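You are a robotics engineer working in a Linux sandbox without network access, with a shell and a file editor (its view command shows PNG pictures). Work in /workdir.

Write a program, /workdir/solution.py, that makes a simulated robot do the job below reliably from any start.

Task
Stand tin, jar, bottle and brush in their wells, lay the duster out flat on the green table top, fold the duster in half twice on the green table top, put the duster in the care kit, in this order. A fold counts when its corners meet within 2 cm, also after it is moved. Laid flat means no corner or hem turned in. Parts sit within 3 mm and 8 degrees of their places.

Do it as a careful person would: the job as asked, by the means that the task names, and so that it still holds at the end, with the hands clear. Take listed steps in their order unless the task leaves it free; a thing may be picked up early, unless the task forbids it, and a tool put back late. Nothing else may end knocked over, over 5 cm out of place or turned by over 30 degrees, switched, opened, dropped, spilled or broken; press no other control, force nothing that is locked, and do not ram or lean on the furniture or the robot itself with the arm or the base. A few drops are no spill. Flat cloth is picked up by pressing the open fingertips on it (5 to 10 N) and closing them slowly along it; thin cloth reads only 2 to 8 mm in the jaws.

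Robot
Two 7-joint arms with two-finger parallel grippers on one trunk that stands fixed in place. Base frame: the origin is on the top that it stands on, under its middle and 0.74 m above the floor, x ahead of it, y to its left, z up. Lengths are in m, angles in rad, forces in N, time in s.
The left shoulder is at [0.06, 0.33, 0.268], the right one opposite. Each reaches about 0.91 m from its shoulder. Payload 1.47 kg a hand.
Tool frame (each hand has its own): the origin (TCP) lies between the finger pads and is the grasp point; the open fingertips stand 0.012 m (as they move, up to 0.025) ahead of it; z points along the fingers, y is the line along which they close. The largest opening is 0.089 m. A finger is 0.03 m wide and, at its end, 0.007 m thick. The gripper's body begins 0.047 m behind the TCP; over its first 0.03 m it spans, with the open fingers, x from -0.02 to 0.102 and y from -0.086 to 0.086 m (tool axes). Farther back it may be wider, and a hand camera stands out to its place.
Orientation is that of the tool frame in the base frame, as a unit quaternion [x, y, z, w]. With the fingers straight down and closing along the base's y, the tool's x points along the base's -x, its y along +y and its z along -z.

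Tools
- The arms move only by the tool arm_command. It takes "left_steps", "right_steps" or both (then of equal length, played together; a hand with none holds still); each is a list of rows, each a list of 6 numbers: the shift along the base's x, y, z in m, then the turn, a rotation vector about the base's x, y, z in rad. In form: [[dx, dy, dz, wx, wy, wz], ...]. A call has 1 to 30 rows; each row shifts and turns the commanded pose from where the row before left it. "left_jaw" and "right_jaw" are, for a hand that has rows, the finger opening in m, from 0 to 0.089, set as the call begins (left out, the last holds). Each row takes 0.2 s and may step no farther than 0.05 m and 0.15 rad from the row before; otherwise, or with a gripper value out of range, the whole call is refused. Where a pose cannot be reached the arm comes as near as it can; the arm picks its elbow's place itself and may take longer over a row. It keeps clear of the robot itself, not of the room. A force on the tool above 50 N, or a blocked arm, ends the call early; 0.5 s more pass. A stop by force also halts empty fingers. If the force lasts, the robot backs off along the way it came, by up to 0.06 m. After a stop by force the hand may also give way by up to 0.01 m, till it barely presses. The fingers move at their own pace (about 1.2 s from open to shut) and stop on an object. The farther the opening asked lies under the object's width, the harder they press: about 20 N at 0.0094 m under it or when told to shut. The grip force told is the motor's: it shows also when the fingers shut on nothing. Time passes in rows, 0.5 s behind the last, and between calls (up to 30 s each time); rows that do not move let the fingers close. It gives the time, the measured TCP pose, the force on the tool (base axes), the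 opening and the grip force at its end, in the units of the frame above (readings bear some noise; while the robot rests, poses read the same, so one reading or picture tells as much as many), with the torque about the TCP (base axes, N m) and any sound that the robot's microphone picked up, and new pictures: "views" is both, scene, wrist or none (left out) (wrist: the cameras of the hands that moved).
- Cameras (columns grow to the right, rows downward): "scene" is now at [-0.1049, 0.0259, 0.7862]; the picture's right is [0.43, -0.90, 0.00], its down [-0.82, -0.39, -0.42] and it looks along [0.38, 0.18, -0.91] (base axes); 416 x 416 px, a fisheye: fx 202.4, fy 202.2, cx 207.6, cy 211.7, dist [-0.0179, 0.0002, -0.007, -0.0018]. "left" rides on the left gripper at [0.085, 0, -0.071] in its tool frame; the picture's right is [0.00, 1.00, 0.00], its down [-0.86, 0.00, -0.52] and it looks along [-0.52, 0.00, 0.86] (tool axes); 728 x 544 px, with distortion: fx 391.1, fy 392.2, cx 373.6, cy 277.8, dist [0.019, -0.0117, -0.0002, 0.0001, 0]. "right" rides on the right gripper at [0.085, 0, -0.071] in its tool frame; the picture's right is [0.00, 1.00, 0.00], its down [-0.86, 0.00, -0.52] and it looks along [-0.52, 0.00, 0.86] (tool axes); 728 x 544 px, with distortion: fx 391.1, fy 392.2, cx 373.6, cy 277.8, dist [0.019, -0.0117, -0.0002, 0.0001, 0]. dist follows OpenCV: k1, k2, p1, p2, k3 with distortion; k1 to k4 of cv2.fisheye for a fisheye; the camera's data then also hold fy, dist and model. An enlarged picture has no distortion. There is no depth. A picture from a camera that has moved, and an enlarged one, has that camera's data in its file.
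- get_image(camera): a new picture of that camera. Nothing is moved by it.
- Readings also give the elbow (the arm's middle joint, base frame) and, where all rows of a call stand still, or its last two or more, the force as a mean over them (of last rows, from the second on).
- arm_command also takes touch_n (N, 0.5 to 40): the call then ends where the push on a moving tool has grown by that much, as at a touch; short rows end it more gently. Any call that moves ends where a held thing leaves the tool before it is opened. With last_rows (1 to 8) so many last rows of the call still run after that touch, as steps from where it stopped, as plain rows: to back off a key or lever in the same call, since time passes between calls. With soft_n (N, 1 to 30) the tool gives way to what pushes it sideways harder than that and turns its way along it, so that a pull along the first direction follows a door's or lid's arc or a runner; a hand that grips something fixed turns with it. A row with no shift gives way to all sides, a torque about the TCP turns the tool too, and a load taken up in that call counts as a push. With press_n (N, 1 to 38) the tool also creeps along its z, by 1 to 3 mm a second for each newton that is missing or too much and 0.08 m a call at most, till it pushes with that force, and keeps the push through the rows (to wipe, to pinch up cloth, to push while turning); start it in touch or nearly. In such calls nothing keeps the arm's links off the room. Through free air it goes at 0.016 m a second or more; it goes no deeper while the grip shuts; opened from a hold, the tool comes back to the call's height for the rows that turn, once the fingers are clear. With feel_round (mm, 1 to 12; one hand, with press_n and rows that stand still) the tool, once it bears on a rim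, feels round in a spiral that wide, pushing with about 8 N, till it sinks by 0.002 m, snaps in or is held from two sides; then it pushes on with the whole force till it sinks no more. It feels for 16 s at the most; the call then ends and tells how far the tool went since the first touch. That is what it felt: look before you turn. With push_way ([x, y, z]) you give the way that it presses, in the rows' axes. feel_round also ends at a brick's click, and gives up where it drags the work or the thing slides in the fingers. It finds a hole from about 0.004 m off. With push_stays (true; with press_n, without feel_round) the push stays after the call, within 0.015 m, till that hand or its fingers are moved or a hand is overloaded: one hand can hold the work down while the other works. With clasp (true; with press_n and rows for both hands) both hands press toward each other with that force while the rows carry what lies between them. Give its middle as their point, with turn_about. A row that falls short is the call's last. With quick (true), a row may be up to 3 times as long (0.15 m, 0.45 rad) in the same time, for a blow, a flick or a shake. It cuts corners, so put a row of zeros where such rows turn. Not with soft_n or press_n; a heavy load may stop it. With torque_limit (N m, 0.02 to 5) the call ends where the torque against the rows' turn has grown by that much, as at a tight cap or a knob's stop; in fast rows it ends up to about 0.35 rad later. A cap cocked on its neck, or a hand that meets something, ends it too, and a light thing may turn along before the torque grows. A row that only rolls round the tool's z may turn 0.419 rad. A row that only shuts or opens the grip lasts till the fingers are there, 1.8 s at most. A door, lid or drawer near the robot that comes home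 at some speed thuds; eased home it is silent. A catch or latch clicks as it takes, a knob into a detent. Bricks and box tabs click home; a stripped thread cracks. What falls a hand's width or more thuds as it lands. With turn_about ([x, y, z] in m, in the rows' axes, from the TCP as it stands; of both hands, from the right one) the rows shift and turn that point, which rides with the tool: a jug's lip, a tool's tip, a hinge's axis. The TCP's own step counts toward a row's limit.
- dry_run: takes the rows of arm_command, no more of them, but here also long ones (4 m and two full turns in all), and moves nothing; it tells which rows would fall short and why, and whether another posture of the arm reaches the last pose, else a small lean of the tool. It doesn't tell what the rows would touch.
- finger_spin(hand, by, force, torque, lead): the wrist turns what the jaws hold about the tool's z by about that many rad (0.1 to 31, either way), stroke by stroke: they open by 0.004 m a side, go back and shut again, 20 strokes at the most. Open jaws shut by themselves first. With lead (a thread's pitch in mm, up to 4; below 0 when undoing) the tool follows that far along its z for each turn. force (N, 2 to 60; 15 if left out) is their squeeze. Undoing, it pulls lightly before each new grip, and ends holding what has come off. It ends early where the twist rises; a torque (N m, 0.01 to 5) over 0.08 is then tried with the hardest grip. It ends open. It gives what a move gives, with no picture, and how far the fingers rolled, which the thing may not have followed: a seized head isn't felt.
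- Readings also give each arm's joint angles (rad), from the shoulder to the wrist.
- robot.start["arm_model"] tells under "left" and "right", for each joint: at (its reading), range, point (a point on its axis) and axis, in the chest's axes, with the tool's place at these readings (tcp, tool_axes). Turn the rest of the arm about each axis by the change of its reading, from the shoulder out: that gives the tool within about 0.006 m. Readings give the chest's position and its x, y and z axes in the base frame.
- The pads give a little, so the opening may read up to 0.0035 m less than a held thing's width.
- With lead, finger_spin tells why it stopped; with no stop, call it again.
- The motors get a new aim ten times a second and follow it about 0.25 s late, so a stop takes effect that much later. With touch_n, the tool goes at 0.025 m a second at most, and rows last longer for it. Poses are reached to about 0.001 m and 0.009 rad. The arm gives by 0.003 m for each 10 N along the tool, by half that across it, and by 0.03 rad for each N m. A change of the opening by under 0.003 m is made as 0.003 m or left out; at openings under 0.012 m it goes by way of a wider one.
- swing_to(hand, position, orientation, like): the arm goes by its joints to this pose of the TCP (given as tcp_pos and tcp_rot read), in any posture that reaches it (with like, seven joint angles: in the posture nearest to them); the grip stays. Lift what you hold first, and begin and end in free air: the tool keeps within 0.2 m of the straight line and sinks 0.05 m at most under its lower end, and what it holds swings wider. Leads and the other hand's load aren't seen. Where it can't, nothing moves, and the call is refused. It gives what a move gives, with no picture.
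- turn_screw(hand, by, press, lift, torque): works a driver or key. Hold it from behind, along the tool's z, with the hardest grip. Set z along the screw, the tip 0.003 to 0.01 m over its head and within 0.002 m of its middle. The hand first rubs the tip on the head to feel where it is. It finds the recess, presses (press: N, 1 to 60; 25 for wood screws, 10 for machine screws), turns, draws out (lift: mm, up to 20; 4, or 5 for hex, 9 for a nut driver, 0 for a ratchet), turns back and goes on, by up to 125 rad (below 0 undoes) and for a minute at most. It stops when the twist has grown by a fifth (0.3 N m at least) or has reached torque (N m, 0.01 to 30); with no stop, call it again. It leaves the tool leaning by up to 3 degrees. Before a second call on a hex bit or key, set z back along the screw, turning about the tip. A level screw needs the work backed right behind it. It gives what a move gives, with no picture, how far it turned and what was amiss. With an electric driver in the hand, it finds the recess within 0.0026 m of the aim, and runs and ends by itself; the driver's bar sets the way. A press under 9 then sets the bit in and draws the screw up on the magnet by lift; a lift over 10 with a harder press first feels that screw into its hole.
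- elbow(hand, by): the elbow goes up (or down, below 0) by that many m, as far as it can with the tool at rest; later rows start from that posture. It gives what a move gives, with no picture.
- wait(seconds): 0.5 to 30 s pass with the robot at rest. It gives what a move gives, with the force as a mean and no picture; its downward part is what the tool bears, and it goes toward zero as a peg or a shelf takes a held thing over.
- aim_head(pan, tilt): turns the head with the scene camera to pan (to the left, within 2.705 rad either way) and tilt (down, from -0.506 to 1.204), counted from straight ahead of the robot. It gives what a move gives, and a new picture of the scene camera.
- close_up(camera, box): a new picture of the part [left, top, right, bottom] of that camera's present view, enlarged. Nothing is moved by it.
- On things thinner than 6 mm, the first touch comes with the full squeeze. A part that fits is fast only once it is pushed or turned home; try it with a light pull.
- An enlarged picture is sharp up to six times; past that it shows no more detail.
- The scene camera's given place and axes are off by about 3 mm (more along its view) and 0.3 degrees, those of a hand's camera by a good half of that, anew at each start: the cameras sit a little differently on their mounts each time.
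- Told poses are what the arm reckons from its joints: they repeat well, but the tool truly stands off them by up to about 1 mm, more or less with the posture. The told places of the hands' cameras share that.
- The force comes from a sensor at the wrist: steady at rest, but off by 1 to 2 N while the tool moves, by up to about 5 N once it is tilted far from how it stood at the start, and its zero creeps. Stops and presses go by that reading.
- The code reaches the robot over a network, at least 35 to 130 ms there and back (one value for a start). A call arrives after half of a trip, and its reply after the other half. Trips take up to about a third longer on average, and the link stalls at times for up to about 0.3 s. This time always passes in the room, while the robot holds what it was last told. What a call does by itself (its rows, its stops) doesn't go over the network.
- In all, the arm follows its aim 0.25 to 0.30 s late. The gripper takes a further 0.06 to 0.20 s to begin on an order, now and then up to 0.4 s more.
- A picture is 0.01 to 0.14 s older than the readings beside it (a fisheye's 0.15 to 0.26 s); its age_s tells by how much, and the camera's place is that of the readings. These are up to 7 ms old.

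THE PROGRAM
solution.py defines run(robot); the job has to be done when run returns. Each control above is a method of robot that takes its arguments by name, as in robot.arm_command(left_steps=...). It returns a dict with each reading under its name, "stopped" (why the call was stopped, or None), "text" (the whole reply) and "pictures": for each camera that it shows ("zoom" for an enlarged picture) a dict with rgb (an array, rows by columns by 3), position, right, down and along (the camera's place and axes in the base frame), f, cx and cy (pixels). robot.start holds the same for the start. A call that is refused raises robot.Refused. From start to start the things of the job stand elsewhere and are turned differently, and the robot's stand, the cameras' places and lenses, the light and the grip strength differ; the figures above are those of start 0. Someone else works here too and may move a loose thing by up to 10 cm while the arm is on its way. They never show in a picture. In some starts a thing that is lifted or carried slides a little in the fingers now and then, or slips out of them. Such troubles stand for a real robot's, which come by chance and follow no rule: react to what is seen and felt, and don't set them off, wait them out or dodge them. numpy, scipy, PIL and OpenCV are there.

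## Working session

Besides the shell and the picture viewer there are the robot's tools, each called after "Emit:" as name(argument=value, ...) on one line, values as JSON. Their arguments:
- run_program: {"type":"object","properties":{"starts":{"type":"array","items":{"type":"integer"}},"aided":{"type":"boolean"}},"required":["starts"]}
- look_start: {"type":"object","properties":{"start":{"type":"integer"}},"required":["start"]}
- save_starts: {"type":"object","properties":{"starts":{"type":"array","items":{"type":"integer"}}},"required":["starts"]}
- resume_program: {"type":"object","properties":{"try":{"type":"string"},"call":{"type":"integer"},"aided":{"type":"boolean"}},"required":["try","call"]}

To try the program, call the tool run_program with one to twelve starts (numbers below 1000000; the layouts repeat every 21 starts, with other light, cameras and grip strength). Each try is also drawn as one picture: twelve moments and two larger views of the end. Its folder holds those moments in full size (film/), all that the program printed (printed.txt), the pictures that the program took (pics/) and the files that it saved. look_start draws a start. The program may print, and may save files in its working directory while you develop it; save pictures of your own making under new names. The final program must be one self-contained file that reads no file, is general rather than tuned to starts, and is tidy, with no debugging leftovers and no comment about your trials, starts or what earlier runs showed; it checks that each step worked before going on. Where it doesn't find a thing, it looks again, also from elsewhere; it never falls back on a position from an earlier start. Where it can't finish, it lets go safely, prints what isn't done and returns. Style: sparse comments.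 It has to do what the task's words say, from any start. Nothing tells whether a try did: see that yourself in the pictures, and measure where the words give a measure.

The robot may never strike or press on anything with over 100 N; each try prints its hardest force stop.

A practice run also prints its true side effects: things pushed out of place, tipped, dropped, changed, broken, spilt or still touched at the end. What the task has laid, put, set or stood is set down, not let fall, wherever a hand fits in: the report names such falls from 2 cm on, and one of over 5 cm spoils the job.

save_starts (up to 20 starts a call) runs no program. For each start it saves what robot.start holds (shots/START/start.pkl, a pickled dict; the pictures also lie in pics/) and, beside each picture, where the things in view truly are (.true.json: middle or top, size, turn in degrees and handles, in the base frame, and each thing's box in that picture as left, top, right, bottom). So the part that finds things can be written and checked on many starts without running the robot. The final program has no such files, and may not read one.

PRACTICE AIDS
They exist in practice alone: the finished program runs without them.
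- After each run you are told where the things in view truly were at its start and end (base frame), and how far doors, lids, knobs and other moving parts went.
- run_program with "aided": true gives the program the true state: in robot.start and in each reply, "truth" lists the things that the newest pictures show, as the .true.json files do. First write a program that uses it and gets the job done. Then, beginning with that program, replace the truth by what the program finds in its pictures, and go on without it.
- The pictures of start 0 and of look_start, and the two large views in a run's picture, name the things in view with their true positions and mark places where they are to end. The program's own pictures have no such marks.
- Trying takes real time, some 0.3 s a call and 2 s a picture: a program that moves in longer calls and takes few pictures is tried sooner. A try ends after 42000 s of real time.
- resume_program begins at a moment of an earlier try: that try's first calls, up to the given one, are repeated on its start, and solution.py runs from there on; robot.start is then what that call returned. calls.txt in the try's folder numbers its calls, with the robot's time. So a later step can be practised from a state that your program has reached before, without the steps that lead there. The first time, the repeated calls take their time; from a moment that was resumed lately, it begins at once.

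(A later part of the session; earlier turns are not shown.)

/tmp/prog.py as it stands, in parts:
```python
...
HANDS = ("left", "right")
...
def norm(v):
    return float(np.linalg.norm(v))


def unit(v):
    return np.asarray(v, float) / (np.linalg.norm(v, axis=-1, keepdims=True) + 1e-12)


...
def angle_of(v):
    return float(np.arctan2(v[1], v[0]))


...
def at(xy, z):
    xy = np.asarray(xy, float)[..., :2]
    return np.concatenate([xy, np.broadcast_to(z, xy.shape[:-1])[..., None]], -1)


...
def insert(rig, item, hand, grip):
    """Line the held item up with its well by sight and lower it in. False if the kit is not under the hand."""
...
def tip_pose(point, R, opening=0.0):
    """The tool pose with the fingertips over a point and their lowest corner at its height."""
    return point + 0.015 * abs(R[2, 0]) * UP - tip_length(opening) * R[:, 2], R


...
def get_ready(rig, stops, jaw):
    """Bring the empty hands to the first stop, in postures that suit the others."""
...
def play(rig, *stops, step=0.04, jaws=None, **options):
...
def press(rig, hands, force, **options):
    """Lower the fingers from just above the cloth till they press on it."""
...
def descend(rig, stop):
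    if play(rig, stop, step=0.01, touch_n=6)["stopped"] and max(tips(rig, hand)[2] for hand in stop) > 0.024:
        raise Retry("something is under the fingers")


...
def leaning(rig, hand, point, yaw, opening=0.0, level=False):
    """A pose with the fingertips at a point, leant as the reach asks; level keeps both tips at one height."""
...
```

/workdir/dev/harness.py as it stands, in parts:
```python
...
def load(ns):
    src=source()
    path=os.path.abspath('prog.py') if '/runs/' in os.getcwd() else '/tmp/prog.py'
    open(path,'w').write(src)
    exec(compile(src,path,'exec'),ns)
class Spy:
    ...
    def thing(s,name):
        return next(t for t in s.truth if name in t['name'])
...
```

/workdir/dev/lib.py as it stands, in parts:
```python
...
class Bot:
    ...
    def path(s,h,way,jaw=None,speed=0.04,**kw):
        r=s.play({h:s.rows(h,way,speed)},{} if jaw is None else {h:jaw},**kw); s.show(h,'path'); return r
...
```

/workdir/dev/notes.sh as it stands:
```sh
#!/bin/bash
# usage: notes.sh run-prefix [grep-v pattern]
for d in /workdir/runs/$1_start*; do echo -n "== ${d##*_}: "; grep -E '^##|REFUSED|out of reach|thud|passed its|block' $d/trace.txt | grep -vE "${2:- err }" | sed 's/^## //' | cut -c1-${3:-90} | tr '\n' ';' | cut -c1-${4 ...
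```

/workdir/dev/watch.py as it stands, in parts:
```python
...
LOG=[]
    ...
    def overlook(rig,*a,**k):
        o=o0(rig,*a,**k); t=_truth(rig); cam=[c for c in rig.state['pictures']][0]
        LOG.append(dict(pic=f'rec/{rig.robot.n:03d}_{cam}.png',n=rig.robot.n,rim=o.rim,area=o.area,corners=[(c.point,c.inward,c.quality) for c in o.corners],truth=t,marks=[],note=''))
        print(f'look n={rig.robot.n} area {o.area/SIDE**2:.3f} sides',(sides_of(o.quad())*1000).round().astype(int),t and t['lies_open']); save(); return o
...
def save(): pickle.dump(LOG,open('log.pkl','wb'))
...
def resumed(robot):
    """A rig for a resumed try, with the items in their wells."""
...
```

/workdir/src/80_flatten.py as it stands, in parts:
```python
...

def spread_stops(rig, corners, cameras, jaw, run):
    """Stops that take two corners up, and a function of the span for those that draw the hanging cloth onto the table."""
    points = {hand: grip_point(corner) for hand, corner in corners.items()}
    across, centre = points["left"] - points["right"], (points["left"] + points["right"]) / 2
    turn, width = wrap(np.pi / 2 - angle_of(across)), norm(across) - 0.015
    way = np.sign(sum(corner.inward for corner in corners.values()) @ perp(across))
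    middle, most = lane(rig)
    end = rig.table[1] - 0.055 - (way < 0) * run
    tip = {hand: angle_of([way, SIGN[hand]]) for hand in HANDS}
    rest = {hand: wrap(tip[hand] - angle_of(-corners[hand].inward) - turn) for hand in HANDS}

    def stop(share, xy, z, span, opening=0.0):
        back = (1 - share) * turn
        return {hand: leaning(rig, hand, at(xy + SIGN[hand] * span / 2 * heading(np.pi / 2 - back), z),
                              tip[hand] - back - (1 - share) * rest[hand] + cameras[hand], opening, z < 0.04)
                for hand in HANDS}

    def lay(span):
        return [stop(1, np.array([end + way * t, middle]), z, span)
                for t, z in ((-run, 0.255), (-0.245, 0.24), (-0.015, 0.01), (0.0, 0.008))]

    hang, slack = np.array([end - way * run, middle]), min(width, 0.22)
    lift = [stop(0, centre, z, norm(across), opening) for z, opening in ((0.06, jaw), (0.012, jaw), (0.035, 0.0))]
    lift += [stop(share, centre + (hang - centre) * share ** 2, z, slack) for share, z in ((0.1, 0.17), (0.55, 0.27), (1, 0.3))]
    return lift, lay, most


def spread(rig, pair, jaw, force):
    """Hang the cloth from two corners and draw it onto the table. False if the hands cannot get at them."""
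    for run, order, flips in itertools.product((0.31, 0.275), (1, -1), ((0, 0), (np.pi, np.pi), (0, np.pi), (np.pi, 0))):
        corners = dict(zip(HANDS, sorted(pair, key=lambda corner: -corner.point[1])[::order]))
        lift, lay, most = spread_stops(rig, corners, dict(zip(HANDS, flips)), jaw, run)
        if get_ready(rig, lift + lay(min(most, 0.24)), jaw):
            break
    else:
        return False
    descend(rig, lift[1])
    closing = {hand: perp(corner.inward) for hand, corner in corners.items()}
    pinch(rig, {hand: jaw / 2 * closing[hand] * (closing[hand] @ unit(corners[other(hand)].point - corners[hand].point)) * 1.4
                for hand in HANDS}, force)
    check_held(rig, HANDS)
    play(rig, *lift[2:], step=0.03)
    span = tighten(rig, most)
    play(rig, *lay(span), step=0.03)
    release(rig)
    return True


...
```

View /workdir/viz/m.png

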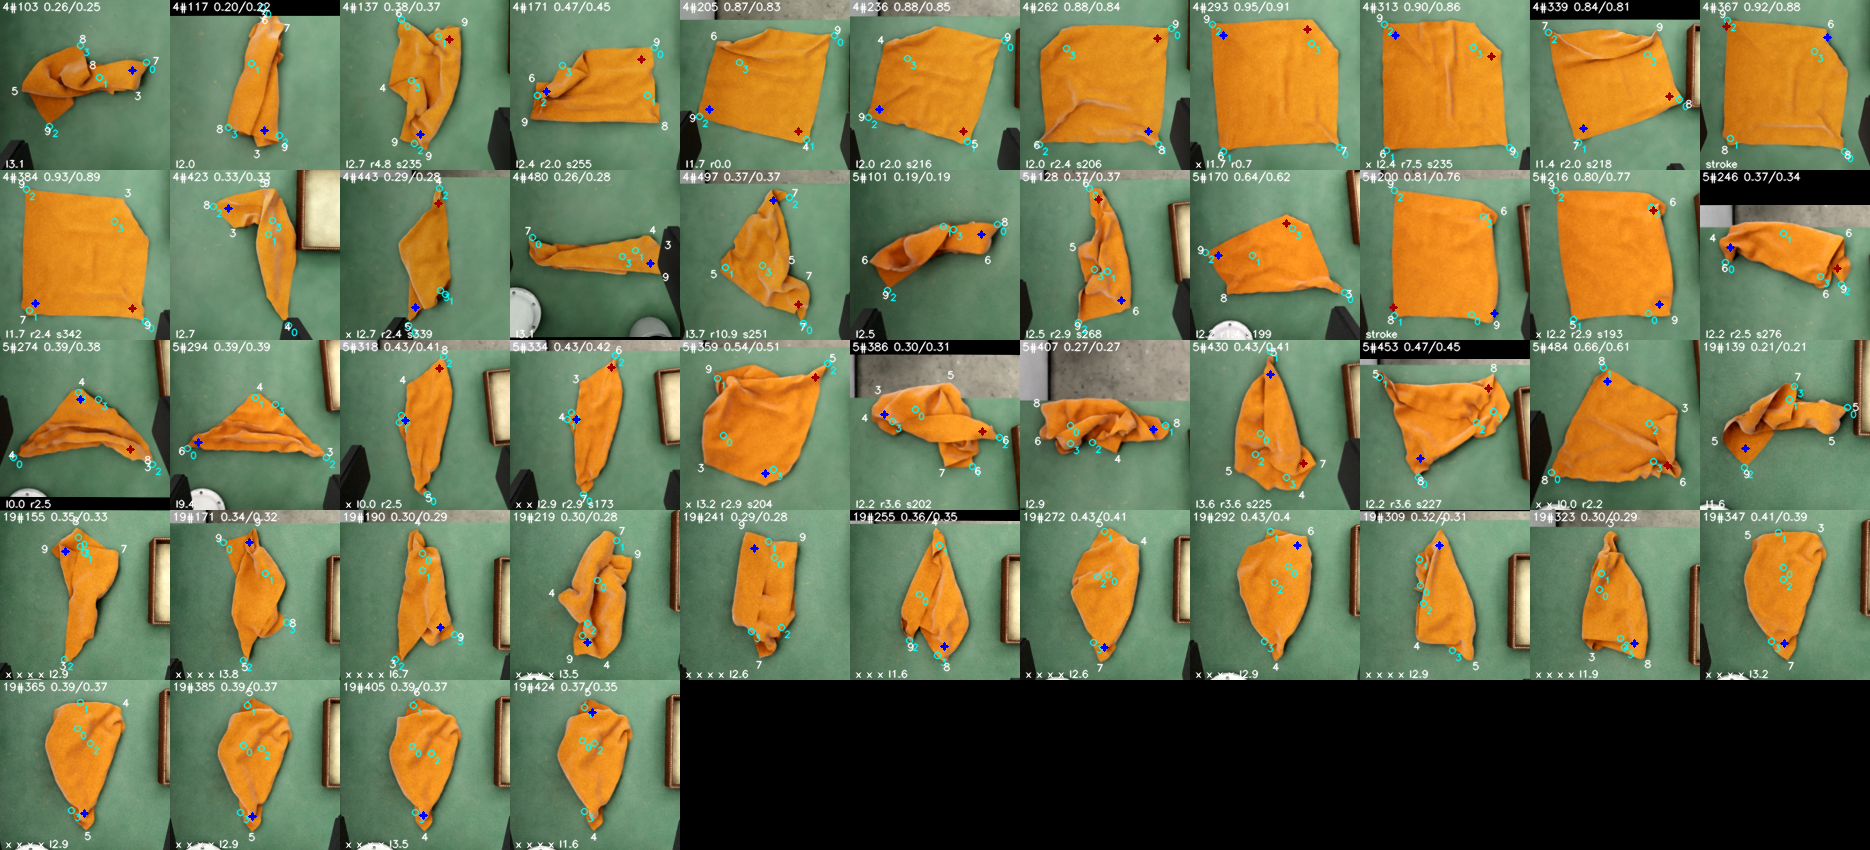

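```bash
cd /workdir && grep -c REFUSED runs/049_start4/trace.txt; cat >> dev/watch.py <<'E'
def corners(robot): return np.array(robot.thing('duster')['own_corners'])
def drag(g,a,b,force,jaw=0.0):
    yaw=angle_of(b-a)
    for hand,flip in itertools.product(HANDS[::-1],(1,-1)):
        R=leaning(g,hand,at(a,0.0),yaw+flip*np.pi/2,jaw,True)[1]
        S=[{hand:tip_pose(at(p,z),R,jaw)} for p,z in ((a,0.06),(a,0.012),(b,0.003),(b,0.06))]
        if get_ready(g,S,jaw):
            descend(g,S[1]); press(g,[hand],force); p,R=g.aims[hand]
            play(g,{hand:(p+at(b-a,0.0),R)},step=0.008,press_n=force,push_way=[0,0,-1]); play(g,S[3]); LOG[-1]['marks']+=[('left',a),('right',b)]; save(); return
    print('no drag')
E
cat > solution.py <<'E'
import sys; sys.path.insert(0,'/workdir/dev')
import harness; harness.load(globals()); exec(open('/workdir/dev/watch.py').read())
def run(robot):
    robot,g=resumed(robot); g.berth=0.008; g.cloth=np.array([[0.4,0.13]]); o=overlook(g); C=corners(robot)[:,:2]; print(C)
    tip=C[0]+C[2]-C[1]; d=unit(C[3]-tip); fold=(tip+C[3])/2
    if norm(tip-C[3])<0.03: return
    drag(g,fold+0.012*d,fold+0.07*d,4); o=overlook(g)
    C=corners(robot)[:,:2]; a=C[3]+0.06*d; v=np.array([g.table[1]+0.02-C[3][0],0])
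    drag(g,a,a+v,4,0.085); o=overlook(g)
    C=corners(robot)[:,:2]; a=C[0]+0.06*unit(C[2]-C[0])
    drag(g,a,a-v,4,0.085); o=overlook(g)
E
```

```text
0
```

Emit:
resume_program(try="049_start4", call=293, aided=true)

```text
start 4: the program ran to its end; ended at 531 s after 21 calls; force stops 0; side effects: none; picture: runs/050_start4/film.png
truly, at the start (base frame, m): care kit middle [0.46, -0.238, 0.015], turned 89.0 degrees; horsehair brush middle [0.238, -0.107, 0.018], turned 162.0 degrees; balm tin middle [0.263, -0.349, 0.014], turned -115.0 degrees; wax jar middle [0.166, -0.18, 0.021], turned 34.0 degrees; lotion bottle middle [0.327, 0.007, 0.042], turned 154.0 degrees; duster middle [0.32, 0.21, 0.016], its own corners [[0.358, 0.094, 0.001], [0.325, 0.194, 0.001], [0.223, 0.299, 0.001], [0.392, 0.233, 0.001]], 25% lying open; green table top top [0.25, 0.012, 0.0], turned 0.0 degrees; care kit top [0.461, -0.188, 0.005], turned 89.0 degrees
truly, at the end (base frame, m): care kit middle [0.46, -0.238, 0.015], turned 89.0 degrees; horsehair brush middle [0.457, -0.337, 0.03], turned 179.0 degrees; balm tin middle [0.521, -0.327, 0.026], turned -112.0 degrees; wax jar middle [0.395, -0.314, 0.033], turned -23.0 degrees; lotion bottle middle [0.392, -0.36, 0.054], turned 11.0 degrees; duster middle [0.329, 0.141, 0.004], its own corners [[0.191, -0.006, 0.008], [0.182, 0.26, 0.001], [0.471, 0.287, 0.001], [0.396, 0.081, 0.001]], 83% lying open; green table top top [0.25, 0.012, 0.0], turned 0.0 degrees; care kit top [0.461, -0.188, 0.005], turned 89.0 degrees
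```

```bash
cd /workdir && dev/notes.sh 050 "xx" 100 600; python3 dev/lshow.py 4 300 050
```

```text
== start4: look n=3 area 0.946 sides [290 264 293 231] 0.91;[[ 0.19  -0.005];look n=17 area 0.873 sides [288 267 268 212] 0.83;no drag;look n=19 area 0.873 sides [288 266 268 211] 0.83;no drag;look n=21 area 0.873 sides [288 266 268 211] 0.83;
```

View /workdir/viz/m.png

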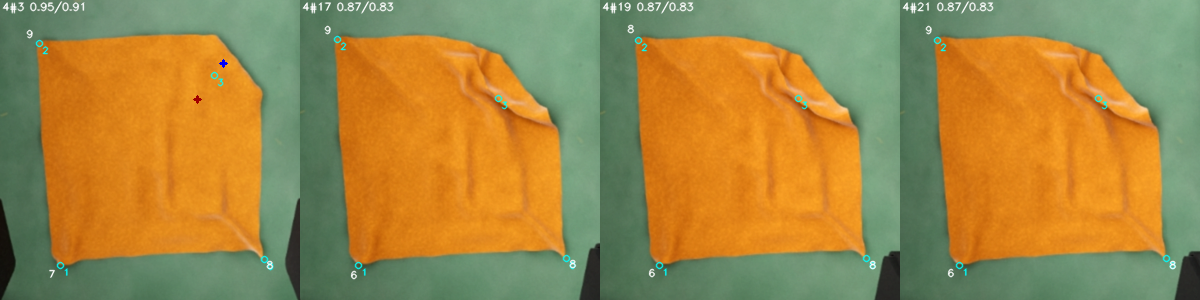

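```bash
cd /workdir && cat > solution.py <<'E'
import sys; sys.path.insert(0,'/workdir/dev')
import harness; harness.load(globals()); exec(open('/workdir/dev/watch.py').read())
import inspect
src=open('/workdir/src/80_flatten.py').read()
src=src[src.index('def spread_stops'):src.index('def spread(')]
src=src.replace("end = rig.table[1] - 0.055 - (way < 0) * run","run=0.34; end = rig.table[1] + 0.02 - run").replace("((-run, 0.255), (-0.245, 0.24), (-0.015, 0.01), (0.0, 0.008))","((-run, 0.12), (-run+0.12, 0.04), (-0.015, 0.012), (0.0, 0.008))")
exec(src)
def run(robot):
    robot,g=resumed(robot); g.berth=0.008; g.cloth=np.array([[0.4,0.13]]); o=overlook(g); C=corners(robot)[:,:2]
    pair=[min(o.corners,key=lambda k:norm(k.point-C[i])) for i in (0,1)]
    spread(g,pair,0.045,5); o=overlook(g)
E
```

```text
(no output)
```

Emit:
resume_program(try="049_start4", call=293, aided=true)

```text
start 4: the program ran to its end; ended at 547 s after 30 calls; force stops 0; side effects: none; picture: runs/051_start4/film.png
truly, at the start (base frame, m): care kit middle [0.46, -0.238, 0.015], turned 89.0 degrees; horsehair brush middle [0.238, -0.107, 0.018], turned 162.0 degrees; balm tin middle [0.263, -0.349, 0.014], turned -115.0 degrees; wax jar middle [0.166, -0.18, 0.021], turned 34.0 degrees; lotion bottle middle [0.327, 0.007, 0.042], turned 154.0 degrees; duster middle [0.32, 0.21, 0.016], its own corners [[0.358, 0.094, 0.001], [0.325, 0.194, 0.001], [0.223, 0.299, 0.001], [0.392, 0.233, 0.001]], 25% lying open; green table top top [0.25, 0.012, 0.0], turned 0.0 degrees; care kit top [0.461, -0.188, 0.005], turned 89.0 degrees
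truly, at the end (base frame, m): care kit middle [0.46, -0.238, 0.015], turned 89.0 degrees; horsehair brush middle [0.457, -0.337, 0.03], turned 179.0 degrees; balm tin middle [0.521, -0.327, 0.026], turned -112.0 degrees; wax jar middle [0.395, -0.314, 0.033], turned -23.0 degrees; lotion bottle middle [0.392, -0.36, 0.054], turned 11.0 degrees; duster middle [0.38, 0.125, 0.005], its own corners [[0.234, -0.006, 0.016], [0.268, 0.226, 0.001], [0.522, 0.225, 0.001], [0.512, -0.013, 0.001]], 74% lying open; green table top top [0.25, 0.012, 0.0], turned 0.0 degrees; care kit top [0.461, -0.188, 0.005], turned 89.0 degrees
```

```bash
cd /workdir && dev/notes.sh 051 "xx" 100 600; python3 dev/lshow.py 2 300 051
```

```text
== start4: look n=3 area 0.945 sides [289 263 292 233] 0.91;pinched n= 15 [0.0092, 0.0024];look n=30 area 0.757 sides [218 260 262 258] 0.74;
```

View /workdir/viz/m.png

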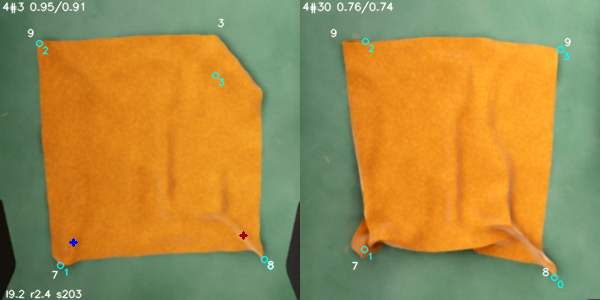

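```bash
cd /workdir; ls; wc -l src/*.py dev/*.py; cat src/10_head.py src/20_arm.py
```

```text
dev
pics
runs
shots
solution.py
src
start0
viz
   107 src/10_head.py
   139 src/20_arm.py
   256 src/30_rig.py
   173 src/40_view.py
   135 src/45_models.py
   146 src/50_lookout.py
   278 src/60_items.py
   122 src/65_outline.py
   142 src/70_hands.py
   180 src/80_flatten.py
    29 dev/body.py
    80 dev/bundle.py
    26 dev/colours.py
    20 dev/cshow.py
    25 dev/edgecol.py
    57 dev/exp.py
    37 dev/fake.py
    38 dev/feas.py
    18 dev/find1.py
    33 dev/fit1.py
     9 dev/full.py
    30 dev/geo.py
    47 dev/harness.py
    24 dev/kin.py
    19 dev/kitmeas.py
   103 dev/lib.py
    28 dev/lshow.py
     9 dev/mont.py
    25 dev/oshow.py
    23 dev/seat1.py
    64 dev/watch.py
  2422 total
"""Pack a leather care kit: four things into their wells, then the duster laid flat, folded twice and put in."""
import copy
import itertools

import cv2
import numpy as np
from scipy import ndimage
from scipy.optimize import least_squares
from scipy.spatial.distance import cdist
from scipy.spatial.transform import Rotation

HANDS = ("left", "right")
UP = np.array([0.0, 0.0, 1.0])
STILL = [0.0] * 6


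class Retry(Exception):
    """A step went wrong in a way that a new look may mend."""


class GiveUp(Exception):
    """The job cannot be finished."""


def other(hand):
    return "right" if hand == "left" else "left"


def wrap(angle):
    return (angle + np.pi) % (2 * np.pi) - np.pi


def norm(v):
    return float(np.linalg.norm(v))


def unit(v):
    return np.asarray(v, float) / (np.linalg.norm(v, axis=-1, keepdims=True) + 1e-12)


def heading(angle):
    return np.array([np.cos(angle), np.sin(angle)])


def angle_of(v):
    return float(np.arctan2(v[1], v[0]))


def perp(v):
    v = np.asarray(v)
    return np.stack([-v[..., 1], v[..., 0]], -1)


def cross2(a, b):
    return a[..., 0] * b[..., 1] - a[..., 1] * b[..., 0]


def at(xy, z):
    xy = np.asarray(xy, float)[..., :2]
    return np.concatenate([xy, np.broadcast_to(z, xy.shape[:-1])[..., None]], -1)


def turned(rotvec):
    return cv2.Rodrigues(np.asarray(rotvec, float))[0]


def rotvec_of(R):
    return Rotation.from_matrix(R).as_rotvec()


def placed(points, pose):
    """Points of a thing's own frame, for the thing at pose (x, y, yaw)."""
    points = np.array(points, float)
    points[..., :2] = points[..., :1] * heading(pose[2]) + points[..., 1:2] * perp(heading(pose[2])) + pose[:2]
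    return points


def local(points, pose):
    d = np.asarray(points, float)[..., :2] - pose[:2]
    return np.stack([d @ heading(pose[2]), d @ perp(heading(pose[2]))], -1)


def down(yaw, pitch=0.0):
    """Fingers down, the camera's side toward yaw; pitch tips the fingers toward that side."""
    return turned(yaw * UP) @ turned([0, -pitch, 0]) @ np.diag([1.0, -1.0, -1.0])


def upright(xy, yaw=0.0, z=0.0):
    return at(xy, z), turned(yaw * UP)


def lean(R):
    return float(np.arccos(np.clip(abs(R[2, 2]), 0, 1)))


def compose(a, b):
    return a[0] + a[1] @ b[0], a[1] @ b[1]


def inverse(a):
    return -a[1].T @ a[0], a[1].T


def tip_length(opening):
    return np.sqrt(0.055 ** 2 - (opening / 2 - 0.009) ** 2) - 0.03


# ---------------------------------------------------------------- arms and clearance

def beads(*bars):
    """Spheres (x, y, z, radius) along bars given as (start, end, radius, count)."""
    return np.vstack([np.c_[np.linspace(a, b, n), np.full(n, r)] for a, b, r, n in bars])


def hand_spheres(p, R, opening):
    w, tip = opening / 2, tip_length(opening)
    bars = [((0.045, 0, -0.095), (0.075, 0, -0.078), 0.01, 3), ((0.086, 0, -0.066), (0.086, 0, -0.066), 0.021, 1),
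            ((0, -0.02, -0.105), (0, 0.02, -0.105), 0.04, 2)]
    for s in (-1, 1):
        bars += [((-0.011, s * (w + 0.003), tip - 0.004), (0.011, s * (w + 0.003), tip - 0.004), 0.004, 4),
                 ((-0.008, s * (w + 0.006), tip - 0.02), (0.008, s * (w + 0.006), tip - 0.02), 0.008, 2),
                 ((0, s * (w + 0.012), tip - 0.04), (0, s * (w + 0.024), tip - 0.064), 0.015, 3),
                 ((0, s * (w / 2 + 0.044), -0.068), (0, s * 0.045, -0.09), 0.018, 2)]
    s = beads(*bars)
    s[:, :3] = s[:, :3] @ R.T + p
    return s


TRUNK = beads(((0, 0, 0.03), (0, 0, 0.09), 0.05, 3), ((0.04, 0, 0.12), (0.04, 0, 0.12), 0.035, 1),
              ((-0.005, 0, 0.13), (-0.11, 0, 0.76), 0.028, 18))
ARM_BEADS = 27
LENS = np.array([0.085, 0.0, -0.071])


def gap(a, b):
    return float((cdist(a[:, :3], b[:, :3]) - a[:, 3:] - b[:, 3]).min()) if len(a) and len(b) else 1.0


class Arm:
    def __init__(self, model, chest):
        self.q0, self.limits = np.array(model["at"]), np.array(model["range"])
        self.points, self.axes = np.array(model["point"]) + chest, unit(model["axis"])
        self.tcp = np.array(model["tcp"]) + chest
        self.tool = Rotation.from_matrix(np.array(model["tool_axes"]).T).as_matrix()
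        self.shoulder = self.points[1]
        self.side = np.sign(self.shoulder[1])

    def fk(self, q):
        R, t, P, A = np.eye(3), np.zeros(3), np.empty((7, 3)), np.empty((7, 3))
        for i in range(7):
            P[i], A[i] = R @ self.points[i] + t, R @ self.axes[i]
            R = R @ turned(self.axes[i] * (q[i] - self.q0[i]))
            t = P[i] - R @ self.points[i]
        return R @ self.tcp + t, R @ self.tool, P, A

    def bearing(self, p):
        return angle_of(np.asarray(p)[:2] - self.shoulder[:2])

    def reach(self, p):
        return norm(np.asarray(p)[:2] - self.shoulder[:2])

    def converge(self, q, p, R, swivel=None, rounds=6):
        """Least joint motion from q to the pose; with swivel, the elbow leans that far toward the trunk."""
        for _ in range(rounds):
            p0, R0, P, A = self.fk(q)
            J = np.vstack([np.cross(A, p0 - P).T, 0.3 * A.T])
            e = np.r_[p - p0, 0.3 * cv2.Rodrigues(R @ R0.T)[0].ravel()]
            if swivel is not None:
                ahead = unit(P[5] - P[1])
                normal = turned(self.side * swivel * ahead) @ unit(np.cross(UP, ahead))
                J = np.vstack([J, 0.3 * (np.cross(A, P[3] - P) @ normal) * (np.arange(7) < 3)])
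                e = np.r_[e, -0.2 * normal @ (P[3] - P[1])]
            if norm(e) < 3e-4:
                return q
            dq = J.T @ np.linalg.solve(J @ J.T + 1e-5 * np.eye(len(e)), e)
            q = q + dq * min(1.0, 0.4 / np.abs(dq).max())
        return None

    def posture(self, p, R, swivel):
        """Elbow-up joint angles for a pose, or None."""
        wrist = p - 0.247 * R[:, 2]
        far = np.clip(self.reach(wrist) / 0.65, 0, 1)
        q = np.array([-self.side * self.bearing(wrist), 1.6 * far ** 2 - 0.7, 0.0, 2.9 - 1.7 * far, 0.0, 1.0, 0.0])
        q[6] = rotvec_of(self.fk(q)[1].T @ R)[2] * np.sign(self.axes[6] @ self.tool[:, 2])
        q = self.converge(q, p, R, swivel, 30)
        if q is None:
            return None
        q = np.r_[wrap(q[:3]), q[3], wrap(q[4]), q[5], wrap(q[6])]
        flipped = np.r_[wrap(q[0] + np.pi), -q[1], wrap(q[2] + np.pi), q[3:]]
        return min((q, flipped), key=lambda v: abs(v[0]) + abs(v[2]))

    def swivel(self, q):
        P = self.fk(q)[2]
        ahead = unit(P[5] - P[1])
        aside = unit(np.cross(UP, ahead))
        return self.side * np.arctan2((P[1] - P[3]) @ aside, (P[3] - P[1]) @ np.cross(ahead, aside))

    def tucked(self, q):
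        """With the upper arm near upright, the left elbow could swing out to the wall: a posture farther in, or None."""
        if self.side > 0 and abs(q[1]) < 0.4 and self.swivel(q) > 0.15:
            return self.converge(q, *self.fk(q)[:2], self.swivel(q) + 0.2, 20)

    def advance(self, q, p, R):
        tucked = self.tucked(q)
        return self.converge(q if tucked is None else tucked, p, R)

    def slack(self, q):
        return float(min((q - self.limits[:, 0]).min(), (self.limits[:, 1] - q).min(), q[3] - 0.5, 3.13 - q[3]))

    def spheres(self, q, opening):
        """Spheres of the upper arm, of the forearm and of the hand."""
        p, R, P, A = self.fk(q)
        S, E, W = P[1], P[3], P[5]
        up, fore = unit(P[2] - S), A[4] * np.sign(A[4] @ (W - E))
        s, e, bend = -0.095 * self.side * A[1], 0.095 * self.side * A[3], W - 0.26 * fore
        upper = beads((at(S, 0.04), S, 0.048, 6), (S + s, S + s + 0.11 * up, 0.046, 3),
                      (S + 0.13 * up, E, 0.048, 4), (E + e / 2, E + e, 0.046, 2))
        lower = beads((bend + e, bend, 0.045, 3), (W - 0.2 * fore, W, 0.044, 5),
                      (P[6] - 0.09 * R[:, 2], P[6] + 0.02 * R[:, 2], 0.041, 4))
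        return upper, lower, hand_spheres(p, R, opening)


def line(start, *stops, step=0.04, turn=0.13, long_way=False, least=1):
    """Poses along straight legs, without the start; long_way turns the other way about the vertical."""
    poses, (p0, R0) = [], start
    for p, R in stops:
        yaw = wrap(angle_of(R[:, 1]) - angle_of(R0[:, 1]))
        if long_way and abs(yaw) > 0.5:
            yaw -= 2 * np.pi * np.sign(yaw)
        rest = rotvec_of(turned(-yaw * UP) @ R @ R0.T)
        n = int(max(least, np.ceil(norm(p - p0) / step), np.ceil((np.hypot(yaw, norm(rest)) + abs(rest[2])) / turn)))
        poses += [(p0 + (p - p0) * t, turned(yaw * t * UP) @ turned(rest * t) @ R0) for t in np.arange(1, n + 1) / n]
        p0, R0 = p, R
    return poses


def together(start, *stops, **pace):
    """Paths of equal length for the hands of these {hand: pose} stops."""
    paths = {hand: [] for hand in start}
    for a, b in zip((start,) + stops, stops):
        count = max(len(line(a[hand], b[hand], **pace)) for hand in start)
        for hand in start:
            paths[hand] += line(a[hand], b[hand], least=count, **pace)
    return paths
```

```bash
cd /workdir; cat src/30_rig.py
```

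```text
KIT_HALF, KIT_TOP = np.array([0.1525, 0.102]), 0.03
TRAY, TRAY_HALF, TRAY_FLOOR = np.array([0.0505, 0.0]), np.array([0.095, 0.095]), 0.005
INSERT, INSERT_HALF, INSERT_TOP = np.array([-0.0985, 0.0]), np.array([0.047, 0.095]), 0.024
WELL_FLOOR, WELL_PLAY = 0.012, 0.00075


class Rig:
    """The robot, with what is known of the room and moves that keep clear of it."""

    def __init__(self, robot):
        self.robot, self.state = robot, dict(robot.start)
        chest = np.array(self.state["chest position"])
        self.arms = {h: Arm(self.state["arm_model"][h], chest) for h in HANDS}
        self.aims = {hand: self.pose(hand) for hand in HANDS}
        self.table = None
        self.kit, self.berth, self.leeway = None, 0.0, 0.0
        self.things = {}

    def call(self, name, **arguments):
        reply = getattr(self.robot, name)(**arguments)
        self.state.update(reply)
        if "clock" in reply:
            for hand in HANDS:
                self.follow(hand, reply.get("stopped") or "press_n" in arguments)
        if "passed its limit" in reply["text"]:
            hand = "left" if "(left hand)" in reply["text"] else "right"
            self.things[f"bump {len(self.things)}"] = hand_spheres(*self.pose(hand), self.opening(hand))
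            raise Retry(f"the {hand} hand met something")
        return reply

    def follow(self, hand, lost):
        """Rows add to the commanded pose, and the readings scatter round it: keep a mean."""
        (p, R), (now, S) = self.aims[hand], self.pose(hand)
        turn = rotvec_of(S @ R.T)
        share = 1.0 if lost or norm(now - p) > 0.0025 or norm(turn) > 0.02 else 0.25
        self.aims[hand] = p + share * (now - p), turned(share * turn) @ R

    def pose(self, hand):
        return np.array(self.state[hand + "_tcp_pos"]), Rotation.from_quat(self.state[hand + "_tcp_rot"]).as_matrix()

    def joints(self, hand):
        return np.array(self.state[hand + "_joint angles"])

    def opening(self, hand):
        return self.state[hand + "_opening"]

    def force(self, hand):
        return np.array(self.state[hand + "_contact_force"])

    def ground(self, s):
        """Height of what lies under each sphere."""
        if self.kit is None:
            return np.zeros(len(s))
        where, r = local(s, self.kit), s[:, 3:]
        height = np.where((np.abs(where) < KIT_HALF + r + self.berth).all(1), KIT_TOP, 0.0)
        height[(np.abs(where - TRAY) < TRAY_HALF - r).all(1)] = TRAY_FLOOR
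        height[(np.abs(where - INSERT) < INSERT_HALF - r).all(1)] = INSERT_TOP
        return height

    def room(self, hand, q, opening, partner=None, ignore=None):
        """Spare clearance of a posture, below zero where it is too near to anything."""
        arm = self.arms[hand]
        upper, lower, tool = arm.spheres(q, opening)
        if partner is None:
            partner = self.body(other(hand))
        moving = np.vstack([upper[5:], lower, tool])
        things = [s for name, s in self.things.items() if name != ignore]
        wide = min(self.table[3] - 0.005 - (moving[:, 1] + moving[:, 3]).max(),
                   gap(moving, TRUNK) - 0.015, gap(moving, partner) - 0.01,
                   gap(tool, partner[:ARM_BEADS]) - 0.035, gap(moving[:-len(tool)], partner[ARM_BEADS:]) - 0.035,
                   gap(np.vstack([lower[3:], tool]), upper[:9]) - 0.01)
        return min(wide + self.leeway, (arm.slack(q) - 0.04) / 10,
                   (tool[:, :2] - tool[:, 3:] - [-0.06, min(self.table[2], -0.4) - 0.11]).min(),
                   self.table[1] + 0.12 - (tool[:, 0] + tool[:, 3]).max(),
                   gap(tool, np.vstack(things)) - 0.004 if things else 1.0,
                   (tool[:, 2] - tool[:, 3] * 0.9 - self.ground(tool)).min() + 0.002,
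                   (lower[:, 2] - lower[:, 3]).min() - 0.05)

    def body(self, hand, q=None, opening=None):
        return np.vstack(self.arms[hand].spheres(self.joints(hand) if q is None else q,
                                                 self.opening(hand) if opening is None else opening))

    def trace(self, hand, q, poses, opening, partner=None, ignore=None):
        """The postures along a path, or None if one is out of reach or too near to something."""
        partner = self.body(other(hand)) if partner is None else partner
        floor, postures = min(0.0, self.room(hand, q, opening, partner, ignore) - 0.001), []
        for p, R in poses:
            q = self.arms[hand].advance(q, p, R)
            if q is None or self.room(hand, q, opening, partner, ignore) < floor:
                return None
            postures.append(q)
        return postures

    def trace_both(self, paths, start=None, opening=0.01, strict=False, give=0.0):
        """The postures at the end of paths played together, or None."""
        def room():
            return min(self.room(hand, q[hand], opening, self.body(other(hand), q[other(hand)], opening)) for hand in paths)

        q = {hand: self.joints(hand) for hand in HANDS} | (start or {})
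        floor = 0.0 if strict else min(-give, room() - 0.001)
        for poses in zip(*paths.values()):
            for hand, pose in zip(paths, poses):
                q[hand] = self.arms[hand].advance(q[hand], *pose)
                if q[hand] is None:
                    return None
            if room() < floor:
                return None
        return q

    def postures(self, hand, p, R, opening, partner=None, ignore=None):
        for swivel in (0.8, 1.0, 0.55, 0.3, 0.0, -0.3) if hand == "left" else (0.0, -0.35, 0.35, -0.7, 0.7):
            q = self.arms[hand].posture(p, R, swivel)
            if q is None:
                return
            if self.room(hand, q, opening, partner, ignore) >= 0:
                yield q

    def set_elbow(self, hand, q):
        now, wanted = (self.arms[hand].fk(v)[2][3, 2] for v in (self.joints(hand), q))
        self.call("elbow", hand=hand, by=float(wanted - now))

    def rows_ahead(self, path):
        """Tuck the left elbow in if need be; gives how many poses of its path it can follow before it needs that again."""
        arm, q = self.arms["left"], self.joints("left")
        tucked = arm.tucked(q)
        if tucked is not None and self.room("left", tucked, self.opening("left")) > -0.01:
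            self.set_elbow("left", tucked)
            q = self.joints("left")
        for count, pose in enumerate(path, 1):
            q = arm.converge(q, *pose)
            if q is None or arm.tucked(q) is not None:
                return count
        return len(path)

    def glide(self, paths, jaws=None, **options):
        """Follow poses with one hand or both; the paths are of equal length."""
        while True:
            count = self.rows_ahead(paths["left"][:30]) if "left" in paths else 30
            arguments = {hand + "_jaw": float(w) for hand, w in (jaws or {}).items()}
            for hand, path in paths.items():
                chain = [self.aims[hand]] + path[:count]
                rows = np.array([np.r_[b[0] - a[0], rotvec_of(b[1] @ a[1].T)] for a, b in zip(chain, chain[1:])])
                rows[0] /= max(1.0, norm(rows[0, :3]) / 0.0495, norm(rows[0, 3:]) / 0.149)
                arguments[hand + "_steps"], self.aims[hand] = rows.tolist(), chain[-1]
            reply = self.call("arm_command", **arguments, **options)
            paths, jaws = {hand: path[count:] for hand, path in paths.items()}, None
            if reply["stopped"] or not all(paths.values()):
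                return reply

    def move(self, hand, p, R=None, step=0.04, jaw=None, **options):
        start = self.aims[hand]
        path = line(start, (np.asarray(p, float), start[1] if R is None else R), step=step)
        return self.glide({hand: path}, None if jaw is None else {hand: jaw}, **options)

    def shift(self, hand, by, **options):
        return self.move(hand, self.aims[hand][0] + by, **options)

    def set_jaws(self, jaws, rows=1, **options):
        arguments = {hand + "_steps": [STILL] * rows for hand in jaws}
        return self.call("arm_command", **arguments, **{hand + "_jaw": float(w) for hand, w in jaws.items()}, **options)

    def arrived(self, hand, p, R, within=0.006):
        now = self.pose(hand)
        return norm(now[0] - p) < within and norm(rotvec_of(now[1] @ R.T)) < 0.06

    def travel(self, hand, p, R, jaw=None, suits=lambda q: True):
        """Take an empty hand to a pose, in a posture that suits what is to follow. False if there is no way."""
        def go(*goal):
            return self.go_straight(hand, *goal) or self.go_by_joints(hand, *goal)

        def squeeze(*goal):
            self.leeway = 0.01
            try:
                return go(*goal)
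            finally:
                self.leeway = 0.0

        arm, goal = self.arms[hand], (np.asarray(p, float), R, jaw, suits)
        if go(*goal):
            return True
        if not any(suits(q) for q in self.postures(hand, *goal[:2], jaw or self.opening(hand))):
            return False
        hubs = [(at(arm.shoulder[:2] + 0.36 * heading(way), 0.25), down(way)) for way in (arm.bearing(p), -0.2 * arm.side)]
        return (self.get_clear(hand) and go(*goal) or any(go(*hub) and go(*goal) for hub in hubs)
                or squeeze(*goal) or any(squeeze(*hub) and squeeze(*goal) for hub in hubs))

    def get_clear(self, hand):
        """Ease a cramped arm away from what it is near, by small moves. False if none was needed or found."""
        def room(q):
            return -1.0 if q is None else self.room(hand, q, self.opening(hand))

        arm, moved = self.arms[hand], False
        for _ in range(6):
            (p, R), q = self.aims[hand], self.joints(hand)
            steps = [0.02 * unit(np.array(way)) for way in itertools.product((-1, 0, 1), (-1, 0, 1), (0, 1)) if any(way)]
            step = max(steps, key=lambda s: room(arm.converge(q, p + s, R)) + 0.05 * s[2])
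            raised = arm.converge(q, p, R, arm.swivel(q) - np.clip(arm.swivel(q), -0.2, 0.2), 20)
            gains = [room(v) - room(q) for v in (arm.converge(q, p + step, R), raised)]
            if room(q) > 0.02 or max(gains) < 0.001:
                break
            moved = True
            if gains[0] > gains[1]:
                self.shift(hand, step)
            else:
                self.set_elbow(hand, raised)
        return moved

    def go_straight(self, hand, p, R, jaw=None, suits=lambda q: True):
        start, opening = self.pose(hand), max(self.opening(hand), jaw or 0.0)
        near = norm(start[0][:2] - p[:2]) < 0.03 and norm(rotvec_of(R @ start[1].T)) < 0.4
        for level, long_way in itertools.product((0.0,) * near + (0.14, 0.22), (False, True)):
            top = max(level, min(start[0][2], p[2]))
            stops = [(at(start[0], top), start[1])] * bool(start[0][2] < top - 0.005)
            stops += [(at(p, top), R)] * bool(p[2] < top - 0.005)
            path = line(start, *stops, (p, R), long_way=long_way)
            postures = self.trace(hand, self.joints(hand), path, opening)
            if postures and self.room(hand, postures[-1], jaw or opening) >= 0 and suits(postures[-1]):
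                self.glide({hand: path}, None if jaw is None else {hand: jaw})
                return self.arrived(hand, p, R) and suits(self.joints(hand))
        return False

    def go_by_joints(self, hand, p, R, jaw=None, suits=lambda q: True):
        opening = jaw or self.opening(hand)
        for level in (0.17, 0.24, 0.32):
            top = (at(p, max(p[2], level)), R)
            descent = line(top, (p, R))
            for q in self.postures(hand, *top, opening):
                postures = self.trace(hand, q, descent, opening)
                if postures and suits(postures[-1]) and self.swing(hand, q, *top, level):
                    if self.trace(hand, self.joints(hand), descent, opening):
                        self.move(hand, p, R, jaw=jaw)
                        return self.arrived(hand, p, R) and suits(self.joints(hand))
        return False

    def swing(self, hand, goal, p, R, level):
        start, opening, partner = self.pose(hand), self.opening(hand), self.body(other(hand))
        rise = line(start, (at(start[0], max(start[0][2], level)), start[1]))
        postures = self.trace(hand, self.joints(hand), rise, opening)
        if not postures:
            return False
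        q, arm = postures[-1], self.arms[hand]
        floor = min(0.0, self.room(hand, q, opening) - 0.002)
        for t in np.linspace(0, 1, 14):
            between = q + t * (goal - q)
            if self.room(hand, between, opening, partner) < floor or arm.fk(between)[0][2] < 0.13:
                return False
        if start[0][2] < level - 0.005:
            self.glide({hand: rise})
        try:
            self.call("swing_to", hand=hand, position=p.tolist(), like=goal.tolist(),
                      orientation=Rotation.from_matrix(R).as_quat().tolist())
        except self.robot.Refused:
            return False
        return self.arrived(hand, p, R)
```

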